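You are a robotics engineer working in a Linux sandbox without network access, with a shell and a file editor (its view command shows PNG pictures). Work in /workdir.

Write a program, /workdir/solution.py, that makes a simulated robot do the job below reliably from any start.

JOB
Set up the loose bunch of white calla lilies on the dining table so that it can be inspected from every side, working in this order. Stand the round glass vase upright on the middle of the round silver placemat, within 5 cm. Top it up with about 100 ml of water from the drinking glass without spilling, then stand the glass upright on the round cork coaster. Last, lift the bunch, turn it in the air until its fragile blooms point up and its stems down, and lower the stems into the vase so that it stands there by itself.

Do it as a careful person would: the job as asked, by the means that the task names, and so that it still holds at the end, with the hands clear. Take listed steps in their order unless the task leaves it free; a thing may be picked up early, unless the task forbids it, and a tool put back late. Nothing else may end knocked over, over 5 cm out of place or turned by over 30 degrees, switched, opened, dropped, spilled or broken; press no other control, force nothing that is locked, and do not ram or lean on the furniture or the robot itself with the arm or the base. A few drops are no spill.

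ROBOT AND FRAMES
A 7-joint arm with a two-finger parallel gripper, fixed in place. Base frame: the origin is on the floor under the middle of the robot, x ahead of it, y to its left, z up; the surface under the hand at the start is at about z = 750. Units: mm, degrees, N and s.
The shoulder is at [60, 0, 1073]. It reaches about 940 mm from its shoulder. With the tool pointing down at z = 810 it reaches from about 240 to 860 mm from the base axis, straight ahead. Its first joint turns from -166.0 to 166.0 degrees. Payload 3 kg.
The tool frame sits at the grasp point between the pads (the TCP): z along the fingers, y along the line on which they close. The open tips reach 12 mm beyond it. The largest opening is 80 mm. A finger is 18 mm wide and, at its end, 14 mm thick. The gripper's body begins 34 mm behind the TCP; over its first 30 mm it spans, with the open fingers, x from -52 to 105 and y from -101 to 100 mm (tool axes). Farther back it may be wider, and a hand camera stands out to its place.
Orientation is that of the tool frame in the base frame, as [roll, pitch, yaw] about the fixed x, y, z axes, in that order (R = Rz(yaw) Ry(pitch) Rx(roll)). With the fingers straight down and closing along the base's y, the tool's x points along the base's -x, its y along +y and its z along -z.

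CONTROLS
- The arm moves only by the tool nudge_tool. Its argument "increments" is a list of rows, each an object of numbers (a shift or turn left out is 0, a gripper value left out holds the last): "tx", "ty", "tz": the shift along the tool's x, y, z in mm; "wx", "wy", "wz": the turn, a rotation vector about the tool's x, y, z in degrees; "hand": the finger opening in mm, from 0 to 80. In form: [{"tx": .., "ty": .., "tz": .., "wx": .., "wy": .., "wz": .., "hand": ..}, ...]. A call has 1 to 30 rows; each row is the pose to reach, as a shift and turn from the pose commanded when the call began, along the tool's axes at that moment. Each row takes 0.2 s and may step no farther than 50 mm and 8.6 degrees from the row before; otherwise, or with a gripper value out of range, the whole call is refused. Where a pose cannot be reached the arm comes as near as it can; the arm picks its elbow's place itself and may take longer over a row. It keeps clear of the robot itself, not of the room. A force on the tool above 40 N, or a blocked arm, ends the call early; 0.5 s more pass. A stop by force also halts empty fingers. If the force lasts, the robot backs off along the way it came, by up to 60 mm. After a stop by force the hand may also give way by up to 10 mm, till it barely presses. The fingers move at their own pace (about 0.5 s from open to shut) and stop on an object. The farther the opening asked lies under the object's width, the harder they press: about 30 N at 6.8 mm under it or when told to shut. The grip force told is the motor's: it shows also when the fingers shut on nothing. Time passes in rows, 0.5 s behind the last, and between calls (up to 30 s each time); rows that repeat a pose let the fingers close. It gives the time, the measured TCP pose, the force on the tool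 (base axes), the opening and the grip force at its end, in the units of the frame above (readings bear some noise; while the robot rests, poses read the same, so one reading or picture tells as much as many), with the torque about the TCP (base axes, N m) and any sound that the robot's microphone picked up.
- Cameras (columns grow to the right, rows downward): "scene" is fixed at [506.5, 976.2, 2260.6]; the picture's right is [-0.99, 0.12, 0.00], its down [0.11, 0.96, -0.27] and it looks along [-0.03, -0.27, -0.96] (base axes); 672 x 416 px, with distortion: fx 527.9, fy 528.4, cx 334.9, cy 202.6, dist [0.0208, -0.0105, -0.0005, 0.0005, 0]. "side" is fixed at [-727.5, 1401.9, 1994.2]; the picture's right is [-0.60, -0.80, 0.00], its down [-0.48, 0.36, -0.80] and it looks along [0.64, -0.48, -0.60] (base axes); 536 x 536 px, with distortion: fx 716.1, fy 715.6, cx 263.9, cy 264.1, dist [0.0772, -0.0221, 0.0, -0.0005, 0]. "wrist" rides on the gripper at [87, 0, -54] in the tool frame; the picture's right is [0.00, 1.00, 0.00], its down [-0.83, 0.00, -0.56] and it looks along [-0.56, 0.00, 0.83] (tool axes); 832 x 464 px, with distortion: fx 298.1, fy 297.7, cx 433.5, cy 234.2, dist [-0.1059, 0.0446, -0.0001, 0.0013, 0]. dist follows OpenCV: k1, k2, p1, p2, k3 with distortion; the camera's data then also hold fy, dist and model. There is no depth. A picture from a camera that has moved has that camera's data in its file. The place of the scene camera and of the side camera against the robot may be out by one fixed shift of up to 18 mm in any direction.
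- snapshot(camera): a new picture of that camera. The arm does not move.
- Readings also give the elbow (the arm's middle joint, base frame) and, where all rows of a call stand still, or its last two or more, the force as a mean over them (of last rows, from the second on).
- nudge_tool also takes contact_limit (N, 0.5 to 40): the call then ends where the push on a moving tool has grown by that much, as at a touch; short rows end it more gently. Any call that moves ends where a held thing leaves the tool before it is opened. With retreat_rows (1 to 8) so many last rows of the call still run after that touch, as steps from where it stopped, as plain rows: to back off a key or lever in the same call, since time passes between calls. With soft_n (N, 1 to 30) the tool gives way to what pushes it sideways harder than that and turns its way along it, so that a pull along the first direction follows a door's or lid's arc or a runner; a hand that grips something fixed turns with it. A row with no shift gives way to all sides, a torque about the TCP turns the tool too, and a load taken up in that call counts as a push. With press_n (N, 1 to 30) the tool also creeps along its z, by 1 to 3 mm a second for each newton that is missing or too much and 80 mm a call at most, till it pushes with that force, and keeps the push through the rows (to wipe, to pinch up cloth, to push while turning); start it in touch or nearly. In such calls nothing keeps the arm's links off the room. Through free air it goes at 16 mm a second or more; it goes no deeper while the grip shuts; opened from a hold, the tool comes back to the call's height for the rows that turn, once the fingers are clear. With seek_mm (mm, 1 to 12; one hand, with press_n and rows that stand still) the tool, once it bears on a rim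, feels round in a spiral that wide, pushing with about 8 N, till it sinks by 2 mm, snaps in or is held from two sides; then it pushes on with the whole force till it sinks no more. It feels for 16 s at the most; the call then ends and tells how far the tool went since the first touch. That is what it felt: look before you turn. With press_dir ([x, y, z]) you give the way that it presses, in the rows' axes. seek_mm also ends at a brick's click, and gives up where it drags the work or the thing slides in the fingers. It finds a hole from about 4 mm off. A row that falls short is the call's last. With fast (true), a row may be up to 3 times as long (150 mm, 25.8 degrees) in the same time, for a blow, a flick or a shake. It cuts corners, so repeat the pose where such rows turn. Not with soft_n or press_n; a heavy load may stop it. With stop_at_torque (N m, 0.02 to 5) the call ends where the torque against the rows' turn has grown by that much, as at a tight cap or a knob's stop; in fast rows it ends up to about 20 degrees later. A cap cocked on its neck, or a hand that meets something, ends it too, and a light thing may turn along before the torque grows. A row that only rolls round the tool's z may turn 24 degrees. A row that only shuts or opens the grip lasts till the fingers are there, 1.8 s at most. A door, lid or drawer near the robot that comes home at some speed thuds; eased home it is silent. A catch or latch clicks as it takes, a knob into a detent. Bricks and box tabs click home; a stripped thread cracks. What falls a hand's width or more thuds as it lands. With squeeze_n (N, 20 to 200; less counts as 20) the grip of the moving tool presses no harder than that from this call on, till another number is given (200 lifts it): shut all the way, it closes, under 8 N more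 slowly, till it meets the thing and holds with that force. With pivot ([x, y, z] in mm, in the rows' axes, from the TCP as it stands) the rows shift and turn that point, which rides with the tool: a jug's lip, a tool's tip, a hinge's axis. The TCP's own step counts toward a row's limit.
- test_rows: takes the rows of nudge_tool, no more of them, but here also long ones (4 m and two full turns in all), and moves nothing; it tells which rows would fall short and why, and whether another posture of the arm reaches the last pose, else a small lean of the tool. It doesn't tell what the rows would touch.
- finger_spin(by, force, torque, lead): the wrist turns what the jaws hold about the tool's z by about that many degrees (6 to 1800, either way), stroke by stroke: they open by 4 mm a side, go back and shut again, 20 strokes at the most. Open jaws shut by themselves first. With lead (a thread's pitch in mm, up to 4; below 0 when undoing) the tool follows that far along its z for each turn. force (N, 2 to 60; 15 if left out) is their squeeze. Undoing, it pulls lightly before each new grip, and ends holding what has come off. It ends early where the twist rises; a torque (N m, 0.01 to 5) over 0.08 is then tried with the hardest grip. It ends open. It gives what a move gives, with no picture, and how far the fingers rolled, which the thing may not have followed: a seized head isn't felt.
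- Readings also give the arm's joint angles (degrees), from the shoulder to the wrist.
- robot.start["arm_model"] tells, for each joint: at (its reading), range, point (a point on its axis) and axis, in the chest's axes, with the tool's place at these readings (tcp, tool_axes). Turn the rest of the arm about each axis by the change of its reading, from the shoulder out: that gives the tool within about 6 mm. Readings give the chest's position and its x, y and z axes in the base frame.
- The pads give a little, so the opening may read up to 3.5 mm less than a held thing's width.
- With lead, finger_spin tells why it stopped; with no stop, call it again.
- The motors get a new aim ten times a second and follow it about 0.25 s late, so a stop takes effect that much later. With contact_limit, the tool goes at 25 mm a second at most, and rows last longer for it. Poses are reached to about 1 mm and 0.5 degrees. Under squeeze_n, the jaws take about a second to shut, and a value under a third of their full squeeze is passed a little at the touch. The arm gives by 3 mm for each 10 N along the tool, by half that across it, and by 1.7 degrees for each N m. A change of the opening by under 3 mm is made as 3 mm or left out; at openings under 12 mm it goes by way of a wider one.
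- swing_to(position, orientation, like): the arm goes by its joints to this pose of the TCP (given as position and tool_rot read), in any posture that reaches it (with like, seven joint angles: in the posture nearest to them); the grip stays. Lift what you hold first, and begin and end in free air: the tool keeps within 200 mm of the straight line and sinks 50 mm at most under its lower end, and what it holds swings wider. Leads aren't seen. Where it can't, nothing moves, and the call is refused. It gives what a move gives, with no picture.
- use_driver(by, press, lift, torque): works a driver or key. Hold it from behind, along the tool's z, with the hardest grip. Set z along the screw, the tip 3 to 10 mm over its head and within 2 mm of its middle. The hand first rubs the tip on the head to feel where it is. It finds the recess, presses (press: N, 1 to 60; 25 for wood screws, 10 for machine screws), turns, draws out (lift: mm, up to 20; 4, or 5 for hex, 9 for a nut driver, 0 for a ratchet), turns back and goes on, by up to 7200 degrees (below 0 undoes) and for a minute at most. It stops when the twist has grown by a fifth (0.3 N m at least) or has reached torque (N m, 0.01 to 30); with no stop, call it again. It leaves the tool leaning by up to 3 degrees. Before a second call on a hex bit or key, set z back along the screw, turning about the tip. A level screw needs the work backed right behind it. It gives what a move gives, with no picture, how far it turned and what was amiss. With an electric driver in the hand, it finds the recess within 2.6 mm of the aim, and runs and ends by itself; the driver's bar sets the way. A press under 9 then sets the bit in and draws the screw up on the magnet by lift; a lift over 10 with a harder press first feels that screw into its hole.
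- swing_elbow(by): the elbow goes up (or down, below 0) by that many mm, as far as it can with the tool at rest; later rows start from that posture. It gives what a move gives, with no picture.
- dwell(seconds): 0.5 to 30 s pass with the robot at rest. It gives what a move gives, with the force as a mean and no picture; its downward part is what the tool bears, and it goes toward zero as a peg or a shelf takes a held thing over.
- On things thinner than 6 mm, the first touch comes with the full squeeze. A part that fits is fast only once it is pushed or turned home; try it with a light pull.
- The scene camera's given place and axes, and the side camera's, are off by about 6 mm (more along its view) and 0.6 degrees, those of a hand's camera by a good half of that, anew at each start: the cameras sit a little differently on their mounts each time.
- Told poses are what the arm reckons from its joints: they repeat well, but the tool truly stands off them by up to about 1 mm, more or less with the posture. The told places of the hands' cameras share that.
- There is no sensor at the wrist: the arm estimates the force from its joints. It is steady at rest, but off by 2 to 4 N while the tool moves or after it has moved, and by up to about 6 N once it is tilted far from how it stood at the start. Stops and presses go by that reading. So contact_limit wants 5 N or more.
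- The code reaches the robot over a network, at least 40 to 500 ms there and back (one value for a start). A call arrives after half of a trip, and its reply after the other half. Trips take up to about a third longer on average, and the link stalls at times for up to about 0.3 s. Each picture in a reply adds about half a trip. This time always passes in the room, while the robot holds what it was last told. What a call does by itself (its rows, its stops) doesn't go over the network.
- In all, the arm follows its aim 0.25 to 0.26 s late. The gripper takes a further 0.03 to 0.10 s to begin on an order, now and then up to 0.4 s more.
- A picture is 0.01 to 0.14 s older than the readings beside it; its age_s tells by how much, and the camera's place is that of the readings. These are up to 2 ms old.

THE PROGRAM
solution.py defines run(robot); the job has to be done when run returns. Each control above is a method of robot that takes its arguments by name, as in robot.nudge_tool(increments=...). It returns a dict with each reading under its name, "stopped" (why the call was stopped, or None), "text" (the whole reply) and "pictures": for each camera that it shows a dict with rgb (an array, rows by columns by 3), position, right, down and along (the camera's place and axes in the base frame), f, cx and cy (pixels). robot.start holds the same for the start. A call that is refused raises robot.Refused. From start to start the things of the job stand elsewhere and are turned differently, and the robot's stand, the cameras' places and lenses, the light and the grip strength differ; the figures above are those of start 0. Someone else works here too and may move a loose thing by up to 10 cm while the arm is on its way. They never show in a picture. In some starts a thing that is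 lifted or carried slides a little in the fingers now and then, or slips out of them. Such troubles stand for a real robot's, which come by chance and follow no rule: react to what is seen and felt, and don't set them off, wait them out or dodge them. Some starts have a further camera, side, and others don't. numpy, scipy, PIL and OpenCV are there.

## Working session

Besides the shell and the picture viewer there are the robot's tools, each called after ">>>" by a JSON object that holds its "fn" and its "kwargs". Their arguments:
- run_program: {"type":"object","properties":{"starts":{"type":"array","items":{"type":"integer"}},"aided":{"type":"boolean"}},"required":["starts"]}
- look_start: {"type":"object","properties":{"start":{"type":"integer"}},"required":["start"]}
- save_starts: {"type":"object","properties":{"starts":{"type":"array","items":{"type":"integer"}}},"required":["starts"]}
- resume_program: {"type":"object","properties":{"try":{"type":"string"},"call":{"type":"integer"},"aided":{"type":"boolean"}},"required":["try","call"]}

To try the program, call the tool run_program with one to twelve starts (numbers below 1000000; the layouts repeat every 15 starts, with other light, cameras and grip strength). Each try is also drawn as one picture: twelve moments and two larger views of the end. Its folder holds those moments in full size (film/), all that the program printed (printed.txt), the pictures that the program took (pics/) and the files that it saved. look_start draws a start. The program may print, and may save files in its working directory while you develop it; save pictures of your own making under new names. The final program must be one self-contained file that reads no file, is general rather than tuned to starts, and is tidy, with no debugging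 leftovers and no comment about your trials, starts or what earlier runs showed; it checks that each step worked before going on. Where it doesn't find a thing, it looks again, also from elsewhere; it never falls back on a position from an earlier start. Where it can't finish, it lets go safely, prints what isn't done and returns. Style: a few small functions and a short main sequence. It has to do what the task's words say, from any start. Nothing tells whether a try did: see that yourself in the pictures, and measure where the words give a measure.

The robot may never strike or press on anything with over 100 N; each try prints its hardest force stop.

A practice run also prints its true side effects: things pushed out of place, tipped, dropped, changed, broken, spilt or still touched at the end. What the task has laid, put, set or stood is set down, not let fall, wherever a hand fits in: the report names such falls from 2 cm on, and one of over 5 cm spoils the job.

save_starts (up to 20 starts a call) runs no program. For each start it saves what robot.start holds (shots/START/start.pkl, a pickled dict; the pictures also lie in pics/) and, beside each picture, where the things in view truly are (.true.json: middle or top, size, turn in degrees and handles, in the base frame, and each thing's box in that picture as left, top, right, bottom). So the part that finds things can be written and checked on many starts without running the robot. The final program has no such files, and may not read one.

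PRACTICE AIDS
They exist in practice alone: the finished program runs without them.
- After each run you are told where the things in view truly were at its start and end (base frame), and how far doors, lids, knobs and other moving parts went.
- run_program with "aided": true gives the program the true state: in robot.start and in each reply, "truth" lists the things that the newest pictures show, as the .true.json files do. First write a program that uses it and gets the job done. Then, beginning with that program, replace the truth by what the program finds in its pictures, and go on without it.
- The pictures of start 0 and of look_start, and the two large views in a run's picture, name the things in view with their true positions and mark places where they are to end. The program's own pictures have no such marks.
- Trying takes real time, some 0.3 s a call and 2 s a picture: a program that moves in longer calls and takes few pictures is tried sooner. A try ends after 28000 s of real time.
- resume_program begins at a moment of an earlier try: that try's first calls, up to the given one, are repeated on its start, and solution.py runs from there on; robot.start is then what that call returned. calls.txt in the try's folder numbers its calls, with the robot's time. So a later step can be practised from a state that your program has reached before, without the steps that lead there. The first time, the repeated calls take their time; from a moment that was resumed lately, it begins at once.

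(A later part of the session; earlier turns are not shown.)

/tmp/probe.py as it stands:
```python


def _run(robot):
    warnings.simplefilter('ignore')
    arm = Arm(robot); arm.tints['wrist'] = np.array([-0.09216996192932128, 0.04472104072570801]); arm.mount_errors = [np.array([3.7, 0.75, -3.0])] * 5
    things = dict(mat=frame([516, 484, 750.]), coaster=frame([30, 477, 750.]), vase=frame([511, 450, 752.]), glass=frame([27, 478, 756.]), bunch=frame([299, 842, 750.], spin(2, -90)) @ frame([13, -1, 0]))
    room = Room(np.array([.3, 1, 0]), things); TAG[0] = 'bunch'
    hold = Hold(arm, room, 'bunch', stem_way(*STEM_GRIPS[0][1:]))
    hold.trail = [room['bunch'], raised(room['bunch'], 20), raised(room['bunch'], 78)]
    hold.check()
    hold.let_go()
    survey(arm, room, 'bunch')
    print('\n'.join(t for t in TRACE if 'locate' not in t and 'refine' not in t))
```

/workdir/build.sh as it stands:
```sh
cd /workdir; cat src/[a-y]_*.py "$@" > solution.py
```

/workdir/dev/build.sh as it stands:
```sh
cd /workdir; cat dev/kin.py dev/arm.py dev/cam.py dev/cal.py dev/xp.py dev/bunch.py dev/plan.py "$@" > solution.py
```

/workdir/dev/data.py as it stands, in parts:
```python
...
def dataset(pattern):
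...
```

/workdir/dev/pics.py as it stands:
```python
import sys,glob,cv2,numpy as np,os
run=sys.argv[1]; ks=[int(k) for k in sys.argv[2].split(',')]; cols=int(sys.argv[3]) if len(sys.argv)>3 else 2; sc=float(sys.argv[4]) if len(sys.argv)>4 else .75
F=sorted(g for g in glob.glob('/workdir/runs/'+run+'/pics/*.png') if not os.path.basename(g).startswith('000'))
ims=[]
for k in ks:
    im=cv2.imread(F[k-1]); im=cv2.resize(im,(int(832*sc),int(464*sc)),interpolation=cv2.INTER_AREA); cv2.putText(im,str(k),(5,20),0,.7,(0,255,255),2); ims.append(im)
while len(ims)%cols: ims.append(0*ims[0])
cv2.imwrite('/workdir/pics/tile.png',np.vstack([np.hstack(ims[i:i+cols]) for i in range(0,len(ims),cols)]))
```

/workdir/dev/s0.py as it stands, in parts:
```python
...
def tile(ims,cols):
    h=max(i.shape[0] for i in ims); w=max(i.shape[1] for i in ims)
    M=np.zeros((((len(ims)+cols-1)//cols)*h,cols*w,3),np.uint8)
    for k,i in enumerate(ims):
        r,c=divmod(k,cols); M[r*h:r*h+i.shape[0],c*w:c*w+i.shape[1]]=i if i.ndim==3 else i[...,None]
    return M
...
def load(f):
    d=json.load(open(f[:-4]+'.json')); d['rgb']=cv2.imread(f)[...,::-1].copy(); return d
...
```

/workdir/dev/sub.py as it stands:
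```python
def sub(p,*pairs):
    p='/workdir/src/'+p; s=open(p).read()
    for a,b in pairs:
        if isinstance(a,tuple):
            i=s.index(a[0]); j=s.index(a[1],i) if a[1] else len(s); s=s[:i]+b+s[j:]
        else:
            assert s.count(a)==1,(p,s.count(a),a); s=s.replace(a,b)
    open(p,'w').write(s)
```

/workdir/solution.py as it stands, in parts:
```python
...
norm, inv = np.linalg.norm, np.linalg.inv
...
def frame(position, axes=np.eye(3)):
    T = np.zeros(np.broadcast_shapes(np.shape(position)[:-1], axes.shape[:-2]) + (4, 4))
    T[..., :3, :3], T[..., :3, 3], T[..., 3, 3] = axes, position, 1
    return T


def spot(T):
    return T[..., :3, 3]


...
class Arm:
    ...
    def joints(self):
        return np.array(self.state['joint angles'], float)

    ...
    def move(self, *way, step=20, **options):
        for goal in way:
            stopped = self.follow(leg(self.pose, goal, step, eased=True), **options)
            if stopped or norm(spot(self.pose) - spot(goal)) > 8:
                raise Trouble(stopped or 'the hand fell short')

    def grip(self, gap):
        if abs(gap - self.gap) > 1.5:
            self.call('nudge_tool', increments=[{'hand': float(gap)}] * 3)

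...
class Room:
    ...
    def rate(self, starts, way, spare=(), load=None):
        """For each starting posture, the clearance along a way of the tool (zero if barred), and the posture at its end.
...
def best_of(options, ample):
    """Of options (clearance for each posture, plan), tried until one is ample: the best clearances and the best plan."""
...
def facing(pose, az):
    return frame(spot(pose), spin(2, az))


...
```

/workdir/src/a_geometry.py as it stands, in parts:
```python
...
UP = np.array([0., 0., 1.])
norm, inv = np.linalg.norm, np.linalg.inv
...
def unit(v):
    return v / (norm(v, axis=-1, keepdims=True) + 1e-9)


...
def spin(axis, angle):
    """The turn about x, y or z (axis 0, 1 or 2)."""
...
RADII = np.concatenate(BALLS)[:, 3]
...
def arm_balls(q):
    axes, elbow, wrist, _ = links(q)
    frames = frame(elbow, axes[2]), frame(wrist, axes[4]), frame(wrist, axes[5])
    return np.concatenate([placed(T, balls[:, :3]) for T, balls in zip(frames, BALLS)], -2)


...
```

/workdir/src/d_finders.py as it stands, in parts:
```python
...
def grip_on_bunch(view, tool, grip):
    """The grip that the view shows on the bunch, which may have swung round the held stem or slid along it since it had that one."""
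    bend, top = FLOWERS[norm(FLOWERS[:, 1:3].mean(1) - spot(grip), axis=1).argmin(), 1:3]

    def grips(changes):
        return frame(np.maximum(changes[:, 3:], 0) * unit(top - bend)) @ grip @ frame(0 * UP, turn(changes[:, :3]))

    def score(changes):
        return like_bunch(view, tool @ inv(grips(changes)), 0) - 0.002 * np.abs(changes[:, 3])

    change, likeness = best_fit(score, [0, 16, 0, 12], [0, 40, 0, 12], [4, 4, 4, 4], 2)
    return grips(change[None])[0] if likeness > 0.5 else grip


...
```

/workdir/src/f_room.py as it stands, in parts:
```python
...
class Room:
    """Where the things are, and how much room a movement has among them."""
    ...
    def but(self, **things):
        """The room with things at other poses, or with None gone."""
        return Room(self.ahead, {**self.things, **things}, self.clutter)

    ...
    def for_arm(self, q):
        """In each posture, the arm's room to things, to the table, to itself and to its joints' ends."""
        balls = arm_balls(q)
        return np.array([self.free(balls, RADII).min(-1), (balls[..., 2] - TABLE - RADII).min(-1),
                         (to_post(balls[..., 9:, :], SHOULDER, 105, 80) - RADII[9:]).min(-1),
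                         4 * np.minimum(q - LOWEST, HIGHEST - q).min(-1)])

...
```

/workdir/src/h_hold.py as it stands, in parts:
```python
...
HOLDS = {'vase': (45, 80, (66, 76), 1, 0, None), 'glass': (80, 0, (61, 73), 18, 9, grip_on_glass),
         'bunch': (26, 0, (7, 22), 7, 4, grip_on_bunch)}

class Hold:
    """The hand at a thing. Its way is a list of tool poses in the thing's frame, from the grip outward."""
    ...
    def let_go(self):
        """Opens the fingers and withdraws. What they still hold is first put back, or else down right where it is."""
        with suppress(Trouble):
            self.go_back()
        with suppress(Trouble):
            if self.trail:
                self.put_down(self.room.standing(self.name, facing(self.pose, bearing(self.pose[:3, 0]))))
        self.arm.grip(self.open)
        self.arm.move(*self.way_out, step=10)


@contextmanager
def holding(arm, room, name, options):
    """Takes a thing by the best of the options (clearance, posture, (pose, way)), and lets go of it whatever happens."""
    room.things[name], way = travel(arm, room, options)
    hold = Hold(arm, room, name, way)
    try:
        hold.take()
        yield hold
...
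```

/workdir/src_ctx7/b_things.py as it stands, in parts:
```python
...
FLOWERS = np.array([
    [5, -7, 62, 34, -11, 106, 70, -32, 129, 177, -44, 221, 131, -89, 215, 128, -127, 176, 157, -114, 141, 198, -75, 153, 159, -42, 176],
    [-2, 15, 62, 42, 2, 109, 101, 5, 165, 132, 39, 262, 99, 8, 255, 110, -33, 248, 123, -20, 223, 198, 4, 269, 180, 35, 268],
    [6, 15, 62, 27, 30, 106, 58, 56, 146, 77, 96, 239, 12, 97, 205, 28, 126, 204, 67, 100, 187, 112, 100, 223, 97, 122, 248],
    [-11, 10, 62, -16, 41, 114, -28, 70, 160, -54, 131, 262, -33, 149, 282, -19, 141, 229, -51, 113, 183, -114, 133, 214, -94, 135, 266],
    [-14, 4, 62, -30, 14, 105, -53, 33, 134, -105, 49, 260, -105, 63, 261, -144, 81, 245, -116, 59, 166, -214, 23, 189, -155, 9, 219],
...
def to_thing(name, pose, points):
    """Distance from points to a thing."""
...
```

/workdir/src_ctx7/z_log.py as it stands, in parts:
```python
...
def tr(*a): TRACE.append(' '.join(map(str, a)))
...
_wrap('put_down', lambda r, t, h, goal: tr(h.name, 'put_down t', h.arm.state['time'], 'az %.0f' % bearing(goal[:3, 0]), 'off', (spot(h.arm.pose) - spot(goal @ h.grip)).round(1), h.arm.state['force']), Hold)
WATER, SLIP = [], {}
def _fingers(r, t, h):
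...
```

>>> {"fn": "resume_program", "kwargs": {"try": "036_start22", "call": 229, "aided": true}}

```text
start 22: the program ran to its end; ended at 512 s after 28 calls; force stops 0; side effects: none; picture: runs/039_start22/film.png
truly, at the start (base frame, mm): glass vase middle [210.0, 500.0, 805.0], turned -90.0 degrees; round placemat middle [516.0, 484.0, 751.0], turned -90.0 degrees; drinking glass middle [58.0, 333.0, 805.0], turned -18.0 degrees; cork coaster middle [30.0, 477.0, 753.0], turned -11.0 degrees; calla lily bunch middle [299.0, 842.0, 903.0], turned -90.0 degrees; glass vase top [210.0, 500.0, 757.0], turned -90.0 degrees
truly, at the end (base frame, mm): glass vase middle [543.0, 353.0, 806.0], turned -91.0 degrees; round placemat middle [516.0, 484.0, 751.0], turned -90.0 degrees; drinking glass middle [27.0, 478.0, 811.0], turned -25.0 degrees; cork coaster middle [30.0, 477.0, 753.0], turned -11.0 degrees; calla lily bunch middle [307.0, 819.0, 903.0], turned -74.0 degrees; glass vase top [543.0, 353.0, 759.0], turned -91.0 degrees
truly, parts that move: laptop lid turns from 0 (shut) to 105 (open) degrees: 101.5 at the start, 101.5 to 101.6 on the way, 101.6 at the end; escape key slides from 0 (shut) to 2 (open) mm: -0 at the start, -0 to -0 on the way, -0 at the end; clicker next button slides from 0 (shut) to 2 (open) mm: -0 at the start, -0 to -0 on the way, -0 at the end; clicker back button slides from 0 (shut) to 2 (open) mm: -0 at the start, -0 to -0 on the way, -0 at the end; dim key slides from 0 (shut) to 2 (open) mm: -0 at the start, -0 to -0 on the way, -0 at the end; bright key slides from 0 (shut) to 2 (open) mm: -0 at the start, -0 to -0 on the way, -0 at the end; mute key slides from 0 (shut) to 2 (open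) mm: -0 at the start, -0 to -0 on the way, -0 at the end; record key slides from 0 (shut) to 2 (open) mm: -0 at the start, -0 to -0 on the way, -0 at the end
MOVED vase [11. -7.  0.] in bunch t 486.1 tcp [364. 764. 863.] from [511.0, 450.0, 806.0] yaw -119.0 -131.0 pic 7
MOVED vase [ 12. -42.   0.] in bunch t 488.1 tcp [386. 722. 864.] from [522.0, 443.0, 806.0] yaw -131.0 -117.0 pic 7
MOVED vase [  9. -39.   0.] in bunch t 490.7 tcp [400. 663. 870.] from [534.0, 401.0, 806.0] yaw -117.0 -99.0 pic 7
MOVED vase [ 0. -9.  0.] in bunch t 493.7 tcp [426. 592. 921.] from [543.0, 362.0, 806.0] yaw -99.0 -91.0 pic 7
   held bunch t 444 call 1 pic 1 [ 61.2  51.4 140.3] swing [  3. -48. -20.] tilt 46.8 low 59 N 27.9 | true 50 -136.0 err [-10.  13.  -1.]
   held bunch t 451 call 3 pic 2 [ 61.7  51.8 141. ] swing [  4.2 -46.8 -19.5] tilt 44.5 low 43 N 28.4 | true 49 -148.0 err [-12.  13.  -0.]
   held bunch t 454 call 5 pic 3 [ 61.7  51.8 141. ] swing [  4.2 -46.8 -19.5] tilt 44.7 low 48 N 28.3 | true 49 -143.0 err [-14.  12.   1.]
STOP bunch 460.1 stopped in row 22: the force on the tool changed by as much as was asked; the commanded po [260. 854. 922.] [1.2, -0.3, -3.0]
   held bunch t 464 call 8 pic 4 [ 61.7  51.8 141. ] swing [  6.1 -38.3 -14.3] tilt 33.5 low 12 N 27.8 | true 36 -139.0 err [-10.  11.  -0.]
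   held bunch t 470 call 10 pic 5 [ 63.3  53.2 143.1] swing [  9.4 -28.6  -7.7] tilt 21.3 low 6 N 28.1 | true 24 -98.0 err [-11.   9.  -2.]
   held bunch t 475 call 12 pic 6 [ 63.3  53.2 143.1] swing [ 14.4 -19.4   1.6] tilt 8.4 low 6 N 28.6 | true 12 -52.0 err [-15.   2.   2.]
   held bunch t 480 call 14 pic 7 [ 63.3  53.2 143.1] swing [ 14.1 -11.9   4.9] tilt 2.6 low 4 N 27.8 | true 5 -19.0 err [-15.   2.   3.]
bunch put_down t 480.1 az -85 off [10.6  5.7  3.5] [0.2, -2.7, 3.6]
MOVED vase [11. -7.  0.] in bunch t 486.1 tcp [364. 764. 863.] from [511.0, 450.0, 806.0] yaw -119.0 -131.0 pic 7
MOVED vase [ 12. -42.   0.] in bunch t 488.1 tcp [386. 722. 864.] from [522.0, 443.0, 806.0] yaw -131.0 -117.0 pic 7
MOVED vase [  9. -39.   0.] in bunch t 490.7 tcp [400. 663. 870.] from [534.0, 401.0, 806.0] yaw -117.0 -99.0 pic 7
MOVED vase [ 0. -9.  0.] in bunch t 493.7 tcp [426. 592. 921.] from [543.0, 362.0, 806.0] yaw -99.0 -91.0 pic 7
survey t 511.3 pic 9 bu -1,0 -0° cpu 1
water [] slip {'bunch': '30mm 19°'} pics 9
```

```bash
cd /workdir; python3 - <<'E'
exec(open('/workdir/dev/sub.py').read())
sub('h_hold.py',
("""        self.arm.grip(self.open)
        self.arm.move(*self.way_out, step=10)
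""","""        self.arm.grip(self.open)
        if len(self.way_out):
            self.arm.move(*best_of(self.withdrawals(), 3)[1], step=10)

    def withdrawals(self):
        \"\"\"The way out, and others that veer off it to either side.\"\"\"
        here = frame(spot(self.arm.pose))
        for veer in sorted(range(-24, 25, 4), key=abs):
            way = here @ facing(np.eye(4), veer) @ inv(here) @ self.way_out
            yield self.room.rate(self.arm.joints[None], [self.arm.pose, *way], spare=[self.name])[0] * (1 - abs(veer) / 50), way
"""))
s=open('/workdir/src/z_log.py').read()
s=s.replace("WATER, SLIP = [], {}","""_withdrawals = Hold.withdrawals
def _w(h):
    for c, way in _withdrawals(h):
        tr('  way out %.1f' % c[0]); yield c, way
Hold.withdrawals = _w
WATER, SLIP = [], {}""")
open('/workdir/src/z_log.py','w').write(s)
E
cat src/[a-y]_*.py src/z_log.py /tmp/probe.py > solution.py
```

```text
(no output)
```

>>> {"fn": "resume_program", "kwargs": {"try": "036_start22", "call": 229, "aided": true}}

```text
start 22: the program ran to its end; ended at 513 s after 28 calls; force stops 0; side effects: none; picture: runs/040_start22/film.png
truly, at the start (base frame, mm): glass vase middle [210.0, 500.0, 805.0], turned -90.0 degrees; round placemat middle [516.0, 484.0, 751.0], turned -90.0 degrees; drinking glass middle [58.0, 333.0, 805.0], turned -18.0 degrees; cork coaster middle [30.0, 477.0, 753.0], turned -11.0 degrees; calla lily bunch middle [299.0, 842.0, 903.0], turned -90.0 degrees; glass vase top [210.0, 500.0, 757.0], turned -90.0 degrees
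truly, at the end (base frame, mm): glass vase middle [547.0, 354.0, 806.0], turned -99.0 degrees; round placemat middle [516.0, 484.0, 751.0], turned -90.0 degrees; drinking glass middle [27.0, 478.0, 811.0], turned -25.0 degrees; cork coaster middle [30.0, 477.0, 753.0], turned -11.0 degrees; calla lily bunch middle [308.0, 821.0, 903.0], turned -74.0 degrees; glass vase top [547.0, 354.0, 759.0], turned -99.0 degrees
truly, parts that move: laptop lid turns from 0 (shut) to 105 (open) degrees: 101.5 at the start, 101.5 to 101.6 on the way, 101.6 at the end; escape key slides from 0 (shut) to 2 (open) mm: -0 at the start, -0 to -0 on the way, -0 at the end; clicker next button slides from 0 (shut) to 2 (open) mm: -0 at the start, -0 to -0 on the way, -0 at the end; clicker back button slides from 0 (shut) to 2 (open) mm: -0 at the start, -0 to -0 on the way, -0 at the end; dim key slides from 0 (shut) to 2 (open) mm: -0 at the start, -0 to -0 on the way, -0 at the end; bright key slides from 0 (shut) to 2 (open) mm: -0 at the start, -0 to -0 on the way, -0 at the end; mute key slides from 0 (shut) to 2 (open) mm: -0 at the start, -0 to -0 on the way, -0 at the end; record key slides from 0 (shut) to 2 (open) mm: -0 at the start, -0 to -0 on the way, -0 at the end
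MOVED vase [14. -9.  0.] in bunch t 486.4 tcp [370. 763. 863.] from [511.0, 450.0, 806.0] yaw -119.0 -135.0 pic 7
MOVED vase [ 10. -41.   0.] in bunch t 488.4 tcp [389. 722. 864.] from [525.0, 441.0, 806.0] yaw -135.0 -120.0 pic 7
MOVED vase [ 11. -38.   0.] in bunch t 490.8 tcp [403. 662. 871.] from [535.0, 400.0, 806.0] yaw -120.0 -104.0 pic 7
MOVED vase [ 1. -8.  0.] in bunch t 493.6 tcp [431. 592. 920.] from [546.0, 362.0, 806.0] yaw -104.0 -99.0 pic 7
   held bunch t 444 call 1 pic 1 [ 61.2  51.4 140.3] swing [  3. -48. -20.] tilt 46.8 low 59 N 27.9 | true 50 -136.0 err [-10.  13.  -1.]
   held bunch t 451 call 3 pic 2 [ 61.7  51.8 141. ] swing [  4.2 -46.8 -19.5] tilt 44.5 low 43 N 28.4 | true 49 -148.0 err [-12.  13.  -0.]
   held bunch t 454 call 5 pic 3 [ 61.7  51.8 141. ] swing [  4.2 -46.8 -19.5] tilt 44.7 low 48 N 28.3 | true 49 -143.0 err [-14.  12.   1.]
STOP bunch 460.1 stopped in row 22: the force on the tool changed by as much as was asked; the commanded po [260. 856. 922.] [0.7, -0.6, -2.3]
   held bunch t 464 call 8 pic 4 [ 61.7  51.8 141. ] swing [  7.2 -37.1 -13.8] tilt 32.0 low 12 N 27.8 | true 35 -138.0 err [-11.  11.   2.]
   held bunch t 470 call 10 pic 5 [ 62.3  52.3 141.7] swing [  9.3 -27.5  -7.9] tilt 20.5 low 8 N 28.1 | true 24 -97.0 err [-11.   9.   1.]
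   held bunch t 475 call 12 pic 6 [ 62.3  52.3 141.7] swing [ 14.1 -20.4   0.7] tilt 9.5 low 6 N 28.6 | true 12 -52.0 err [-15.   1.   1.]
   held bunch t 480 call 14 pic 7 [ 62.3  52.3 141.7] swing [ 13.9 -11.8   4.8] tilt 2.8 low 4 N 27.8 | true 4 -19.0 err [-14.   1.   3.]
bunch put_down t 480.2 az -85 off [15.1  5.3  3.1] [-1.1, -3.7, 4.8]
  way out 0.0
  way out 0.0
  way out 0.0
  way out 0.0
  way out 0.0
  way out 0.0
  way out 0.0
  way out 0.0
  way out 0.0
  way out 0.0
  way out 0.0
  way out 0.0
  way out 0.0
  best_of 0.0 cpu 0
MOVED vase [14. -9.  0.] in bunch t 486.4 tcp [370. 763. 863.] from [511.0, 450.0, 806.0] yaw -119.0 -135.0 pic 7
MOVED vase [ 10. -41.   0.] in bunch t 488.4 tcp [389. 722. 864.] from [525.0, 441.0, 806.0] yaw -135.0 -120.0 pic 7
MOVED vase [ 11. -38.   0.] in bunch t 490.8 tcp [403. 662. 871.] from [535.0, 400.0, 806.0] yaw -120.0 -104.0 pic 7
MOVED vase [ 1. -8.  0.] in bunch t 493.6 tcp [431. 592. 920.] from [546.0, 362.0, 806.0] yaw -104.0 -99.0 pic 7
survey t 511.5 pic 9 bu -1,-1 0° cpu 1
water [] slip {'bunch': '28mm 19°'} pics 9
```

```bash
cd /workdir; export OMP_NUM_THREADS=1 OPENBLAS_NUM_THREADS=1; cat > dev/n6.py <<'E'
exec(open('/workdir/dev/data.py').read())
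L=pickle.load(open('/workdir/runs/040_start22/log.pkl','rb')); L0=dataset('036_start22')
things = dict(mat=frame([516, 484, 750.]), coaster=frame([30, 477, 750.]), vase=frame([511, 450, 752.]), glass=frame([27, 478, 756.]), bunch=frame([299, 842, 750.], spin(2, -90)) @ frame([13, -1, 0]))
room = Room(np.array([.3, 1, 0]), things)
for e in L0[86:93]+L[:7]:
    q=np.array(e['q']); B=arm_balls(q); d=to_thing('vase',room['vase'],B)-RADII
    print(np.round(e['p']),q.round(),room.but(bunch=None).for_arm(q).round(),d.argmin(),B[d.argmin()].round())
E
python3 dev/n6.py; ls runs/040_start22/film; python3 -c "
import cv2,numpy as np,glob
F=sorted(glob.glob('/workdir/runs/040_start22/film/*'))[-3:]
cv2.imwrite('/workdir/pics/tile.png',np.hstack([cv2.imread(f) for f in F[:2]]))"
```

```text
[ 340.  572. 1120.] [ 11.   0.  49. 129. 145.  42.  48.] [134. 329. 242.  75.] 19 [ 321.  427. 1127.]
[340. 572. 920.] [ 14.  33.  43. 129. 146.  54.  18.] [102. 129. 253.  72.] 19 [321. 426. 927.]
[341. 646. 869.] [ 24.  49.  38. 110. 134.  49.  21.] [ 52.  78. 328. 119.] 15 [427. 445. 965.]
[352. 708. 865.] [ 29.  59.  37.  95. 125.  51.  29.] [ 21.  47. 369. 154.] 16 [371. 458. 845.]
[347. 753. 867.] [ 34.  67.  36.  82. 118.  55.  34.] [ 13.  24. 393. 129.] 16 [388. 509. 822.]
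[336. 780. 872.] [ 39.  72.  34.  72. 108.  59.  42.] [ 15.  11. 408. 108.] 16 [412. 548. 809.]
[337. 782. 892.] [ 38.  69.  36.  75. 111.  57.  41.] [ 23.  34. 405. 120.] 16 [402. 546. 832.]
[340. 784. 964.] [ 35.  63.  39.  78. 112.  56.  43.] [ 45.  93. 400. 144.] 16 [406. 552. 891.]
[262. 857. 950.] [ 48.  72.  40.  62. 114.  50.  42.] [139.  77. 416. 107.] 16 [328. 626. 875.]
[259. 854. 955.] [ 48.  72.  39.  62. 108.  52.  49.] [130.  83. 417. 110.] 16 [347. 629. 881.]
[289. 837. 924.] [ 46.  75.  38.  60. 105.  56.  50.] [ 92.  49. 418.  96.] 16 [377. 614. 847.]
[322. 819. 919.] [ 43.  74.  36.  62. 104.  58.  53.] [ 57.  45. 417.  98.] 16 [409. 596. 843.]
[351. 799. 908.] [ 41.  75.  35.  62. 102.  61.  54.] [ 24.  32. 417.  96.] 16 [439. 577. 830.]
[368. 781. 895.] [ 38.  76.  35.  64. 100.  64.  53.] [ -2.  18. 415.  94.] 16 [457. 559. 816.]
00_441s.png
01_441s.png
02_464s.png
03_464s.png
04_464s.png
05_464s.png
06_491s.png
07_491s.png
08_491s.png
09_491s.png
10_513s.png
11_513s.png
```

```bash
cd /workdir; python3 - <<'E'
exec(open('/workdir/dev/sub.py').read())
sub('h_hold.py',("self.arm.joints[None], [self.arm.pose, *way], spare","self.arm.joints[None], way, spare"))
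E
cat src/[a-y]_*.py src/z_log.py /tmp/probe.py > solution.py; sed -i "s/if 'locate' not in t and 'refine' not in t/if 'way out' in t or 'survey' in t/" solution.py
```

```text
(no output)
```

>>> {"fn": "resume_program", "kwargs": {"try": "036_start22", "call": 229, "aided": true}}

```text
start 22: the program crashed; ended at 567 s after 48 calls; force stops 0; side effects: none; picture: runs/041_start22/film.png
truly, at the start (base frame, mm): glass vase middle [210.0, 500.0, 805.0], turned -90.0 degrees; round placemat middle [516.0, 484.0, 751.0], turned -90.0 degrees; drinking glass middle [58.0, 333.0, 805.0], turned -18.0 degrees; cork coaster middle [30.0, 477.0, 753.0], turned -11.0 degrees; calla lily bunch middle [299.0, 842.0, 903.0], turned -90.0 degrees; glass vase top [210.0, 500.0, 757.0], turned -90.0 degrees
truly, at the end (base frame, mm): glass vase middle [511.0, 450.0, 806.0], turned -119.0 degrees; round placemat middle [516.0, 484.0, 751.0], turned -90.0 degrees; drinking glass middle [27.0, 478.0, 811.0], turned -25.0 degrees; cork coaster middle [30.0, 477.0, 753.0], turned -11.0 degrees; calla lily bunch middle [-48.0, 660.0, 872.0], turned -33.0 degrees; glass vase top [511.0, 450.0, 759.0], turned -119.0 degrees; dial middle [-140.0, 310.0, 798.0], turned to 0.0 degrees (shut 0.0, open 355.0); pen middle [-120.0, 535.0, 755.0], turned 12.0 degrees; mobile phone middle [-150.0, 425.0, 754.0], turned -159.0 degrees; kitchen timer middle [-140.0, 310.0, 767.0], turned 180.0 degrees; notebook middle [-140.0, 680.0, 756.0], turned -170.0 degrees
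truly, parts that move: laptop lid turns from 0 (shut) to 105 (open) degrees: 101.5 at the start, 101.5 to 101.5 on the way, 101.5 at the end; escape key slides from 0 (shut) to 2 (open) mm: -0 at the start, -0 to -0 on the way, -0 at the end; clicker next button slides from 0 (shut) to 2 (open) mm: -0 at the start, -0 to -0 on the way, -0 at the end; clicker back button slides from 0 (shut) to 2 (open) mm: -0 at the start, -0 to -0 on the way, -0 at the end; dim key slides from 0 (shut) to 2 (open) mm: -0 at the start, -0 to -0 on the way, -0 at the end; bright key slides from 0 (shut) to 2 (open) mm: -0 at the start, -0 to -0 on the way, -0 at the end; mute key slides from 0 (shut) to 2 (open) mm: -0 at the start, -0 to -0 on the way, -0 at the end; record key slides from 0 (shut) to 2 (open) mm: -0 at the start, -0 to -0 on the way, -0 at the end
Traceback (most recent call last):
  File "solution.py", line 1415, in run
    _run(Spy(robot)); print('water', WATER, 'slip', SLIP, 'pics', len(LOG))
    ~~~~^^^^^^^^^^^^
  File "solution.py", line 1429, in _run
    survey(arm, room, 'bunch')
    ~~~~~~^^^^^^^^^^^^^^^^^^^^
  File "solution.py", line 1385, in g
    t = time.process_time(); r = f(*a, **k); after(r, time.process_time() - t, *a); return r
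                                 ~^^^^^^^^^
  File "solution.py", line 906, in survey
    raise Trouble(f'the {missing[0]} is not to be seen standing anywhere')
<run_path>.Trouble: the bunch is not to be seen standing anywhere
```

```bash
cd /workdir; grep -v "locate\|refine" runs/041_start22/trace.txt | cut -c1-180; python3 dev/pics.py 041_start22 4,5,6,7,8,9 3 0.5; python3 - <<'E'
import pickle
L=pickle.load(open('/workdir/runs/041_start22/log.pkl','rb'))
for i,l in enumerate(L[5:11]): print(i+6,l['time'],l['gap'],l['p'],l['rot'],{k:l['truth']['bunch'].get(k) for k in ('centre','tilt','yaw')})
E
```

```text
   held bunch t 444 call 1 pic 1 [ 61.2  51.4 140.3] swing [  3. -48. -20.] tilt 46.8 low 59 N 27.9 | true 50 -136.0 err [-10.  13.  -1.]
   held bunch t 451 call 3 pic 2 [ 61.7  51.8 141. ] swing [  3.6 -45.8 -20.4] tilt 44.4 low 44 N 28.4 | true 49 -144.0 err [-12.  14.  -2.]
   held bunch t 454 call 5 pic 3 [ 61.7  51.8 141. ] swing [  3.6 -45.8 -20.4] tilt 44.0 low 47 N 28.3 | true 48 -140.0 err [-13.  13.  -3.]
STOP bunch 460.3 stopped in row 22: the force on the tool changed by as much as was asked; the commanded po [260. 855. 920.] [1.4, 0.7, -3.7]
   held bunch t 464 call 8 pic 4 [ 61.7  51.8 141. ] swing [  6.5 -36.2 -14.7] tilt 32.1 low 10 N 27.8 | true 35 -138.0 err [-12.  11.  -1.]
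   held bunch t 470 call 10 pic 5 [ 62.3  52.3 141.7] swing [  7.9 -27.7  -7.3] tilt 21.0 low 6 N 28.1 | true 24 -97.0 err [-13.   8.  -2.]
   held bunch t 475 call 12 pic 6 [ 62.3  52.3 141.7] swing [ 14.  -17.5   2.8] tilt 7.1 low 6 N 28.6 | true 12 -50.0 err [-17.   2.   3.]
   held bunch t 480 call 14 pic 7 [ 62.3  52.3 141.7] swing [ 14.4 -12.2   4.2] tilt 1.8 low 4 N 27.8 | true 5 -23.0 err [-16.   2.   2.]
bunch put_down t 480.4 az -86 off [8.6 6.3 4.8] [1.0, -1.3, 2.8]
  way out 0.0
  way out 0.0
  way out 0.0
  way out 0.0
  way out 0.0
  way out 0.0
  way out 0.0
  way out 0.0
  way out 0.0
  way out 0.0
  way out 0.0
  way out 6.0
  best_of 6.0 cpu 0
swing off [-7. -0.  7.  0. -0. -0.  0.]
6 475.1 12.0 [350.7, 797.6, 905.0] [-51.4, -60.8, -14.4] {'centre': [291.0, 846.0, 903.0], 'tilt': 12, 'yaw': -78.0}
7 480.4 12.3 [360.7, 782.9, 896.5] [-49.5, -60.8, -16.5] {'centre': [302.0, 833.0, 904.0], 'tilt': 5, 'yaw': -79.0}
8 500.9 26.0 [269.3, 605.4, 1054.9] [-158.9, -67.5, 68.4] {'centre': [-48.0, 660.0, 872.0], 'tilt': 158, 'yaw': -33.0}
9 510.2 26.0 [228.5, 743.2, 1107.7] [177.0, 14.7, -171.5] {'centre': [-48.0, 660.0, 872.0], 'tilt': 158, 'yaw': -33.0}
10 517.2 26.0 [390.8, 738.5, 1114.3] [163.7, -36.9, 155.9] {'centre': [-48.0, 660.0, 872.0], 'tilt': 158, 'yaw': -33.0}
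11 517.2 26.0 [390.8, 738.5, 1114.3] [163.7, -36.9, 155.9] {'centre': [-48.0, 660.0, 872.0], 'tilt': 158, 'yaw': -33.0}
```

View /workdir/runs/041_start22/film.png

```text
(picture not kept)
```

```bash
cd /workdir; export OMP_NUM_THREADS=1 OPENBLAS_NUM_THREADS=1; python3 - <<'E'
exec(open('/workdir/dev/sub.py').read())
sub('h_hold.py',(("        if len(self.way_out):","@contextmanager"),"""        self.arm.move(*self.way_out, step=10)


"""))
sub('z_log.py',(("_withdrawals =","WATER, SLIP ="),""))
sub('d_finders.py',
("which may have swung round the held stem or slid along it since it had that one.","which may have swung or slid down between the pads since it had that one."),
("""    bend, top = FLOWERS[norm(FLOWERS[:, 1:3].mean(1) - spot(grip), axis=1).argmin(), 1:3]

""",""),
("unit(top - bend))","(UP - grip[2, 1] * grip[:3, 1]))"))
E
python3 dev/n5.py
```

```text
mean [9.64 3.53 0.31] p95 [79.4 30.6  1.9] max [93.8 46.9  6.5] 45s
    32_16:3/2/1 32_20:3/1/0 32_29:2/1/0 35_11:2/2/0 35_15:4/1/0 35_17:2/1/0 35_18:3/1/0 35_19:2/1/0 35_21:3/2/0 35_3:3/2/1 35_9:2/1/1 36_18:3/2/0 36_22:3/2/7 36_23:4/1/2 36_25:5/2/1 36_27:7/2/0 36_42:5/2/3 39_22:94/47/0 40_22:94/47/0 41_22:93/47/0
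[ 44.  47. 143.] 52.0 [ 2. -2.  4.] [0.93722355]
[ 44.  47. 143.] 52.0 [ 2. -2.  4.] [0.93722355]
[ 44.  48. 142.] 53.0 [ 1. -2.  3.] [0.94532208]
[ 44.  48. 142.] 52.0 [ 1. -1.  4.] [0.940835]
```

```bash
cd /workdir; sed -i "s/'bunch': (26, 0, (7, 22), 7, 4, grip_on_bunch)/'bunch': (26, 0, (7, 22), 4.5, 4, grip_on_bunch)/" src/h_hold.py; mkdir -p runs_old; mv runs/039_* runs/040_* runs/041_* runs_old/; cat src/[a-y]_*.py src/z_log.py /tmp/probe.py > solution.py; sed -i "s/if 'locate' not in t and 'refine' not in t/if 'held' in t or 'survey' in t/" solution.py
```

```text
(no output)
```

>>> {"fn": "resume_program", "kwargs": {"try": "036_start22", "call": 229, "aided": true}}

```text
start 22: the program ran to its end; ended at 511 s after 27 calls; force stops 0; side effects: none; picture: runs/042_start22/film.png
truly, at the start (base frame, mm): glass vase middle [210.0, 500.0, 805.0], turned -90.0 degrees; round placemat middle [516.0, 484.0, 751.0], turned -90.0 degrees; drinking glass middle [58.0, 333.0, 805.0], turned -18.0 degrees; cork coaster middle [30.0, 477.0, 753.0], turned -11.0 degrees; calla lily bunch middle [299.0, 842.0, 903.0], turned -90.0 degrees; glass vase top [210.0, 500.0, 757.0], turned -90.0 degrees
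truly, at the end (base frame, mm): glass vase middle [511.0, 450.0, 806.0], turned -119.0 degrees; round placemat middle [516.0, 484.0, 751.0], turned -90.0 degrees; drinking glass middle [27.0, 478.0, 811.0], turned -25.0 degrees; cork coaster middle [30.0, 477.0, 753.0], turned -11.0 degrees; calla lily bunch middle [290.0, 843.0, 903.0], turned -84.0 degrees; glass vase top [511.0, 450.0, 759.0], turned -119.0 degrees
truly, parts that move: laptop lid turns from 0 (shut) to 105 (open) degrees: 101.5 at the start, 101.5 to 101.5 on the way, 101.5 at the end; escape key slides from 0 (shut) to 2 (open) mm: -0 at the start, -0 to -0 on the way, -0 at the end; clicker next button slides from 0 (shut) to 2 (open) mm: -0 at the start, -0 to -0 on the way, -0 at the end; clicker back button slides from 0 (shut) to 2 (open) mm: -0 at the start, -0 to -0 on the way, -0 at the end; dim key slides from 0 (shut) to 2 (open) mm: -0 at the start, -0 to -0 on the way, -0 at the end; bright key slides from 0 (shut) to 2 (open) mm: -0 at the start, -0 to -0 on the way, -0 at the end; mute key slides from 0 (shut) to 2 (open) mm: -0 at the start, -0 to -0 on the way, -0 at the end; record key slides from 0 (shut) to 2 (open) mm: -0 at the start, -0 to -0 on the way, -0 at the end
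   held bunch t 444 call 1 pic 1 [ 43.9  46.7 143.1] swing [ -2. -52. -22.] tilt 52.2 low 76 N 27.9 | true 50 -136.0 err [ 2. -2.  4.]
   held bunch t 452 call 3 pic 2 [ 43.9  46.7 143.1] swing [ -2. -52. -22.] tilt 51.4 low 48 N 28.4 | true 49 -161.0 err [ 2. -1.  3.]
   held bunch t 455 call 5 pic 3 [ 43.9  46.7 143.1] swing [ -1.8 -53.  -22. ] tilt 51.9 low 52 N 28.3 | true 49 -157.0 err [ 2. -2.  3.]
   held bunch t 466 call 9 pic 4 [ 43.9  46.7 143.1] swing [  2.2 -42.5 -14.2] tilt 38.4 low 23 N 28.3 | true 36 -141.0 err [ 2. -3.  3.]
   held bunch t 472 call 11 pic 5 [ 43.9  46.7 143.1] swing [  4.2 -33.2  -8.9] tilt 27.6 low 15 N 28.0 | true 25 -102.0 err [ 3. -4. -0.]
   held bunch t 477 call 13 pic 6 [ 43.9  46.7 143.1] swing [  4.4 -21.1  -5.4] tilt 15.2 low 5 N 28.3 | true 13 -57.0 err [ 4. -4. -3.]
   held bunch t 482 call 15 pic 7 [ 43.9  46.7 143.1] swing [ 1.6 -9.1 -1.3] tilt 3.7 low -4 N 28.1 | true 3 -13.0 err [ 7. -3. -5.]
survey t 509.9 pic 9 bu -1,1 -0° cpu 1
water [] slip {'bunch': '23mm 9°'} pics 9
```

```bash
cd /workdir; mv runs/042_* runs_old/; sh build.sh src/z_log.py
```

```text
(no output)
```

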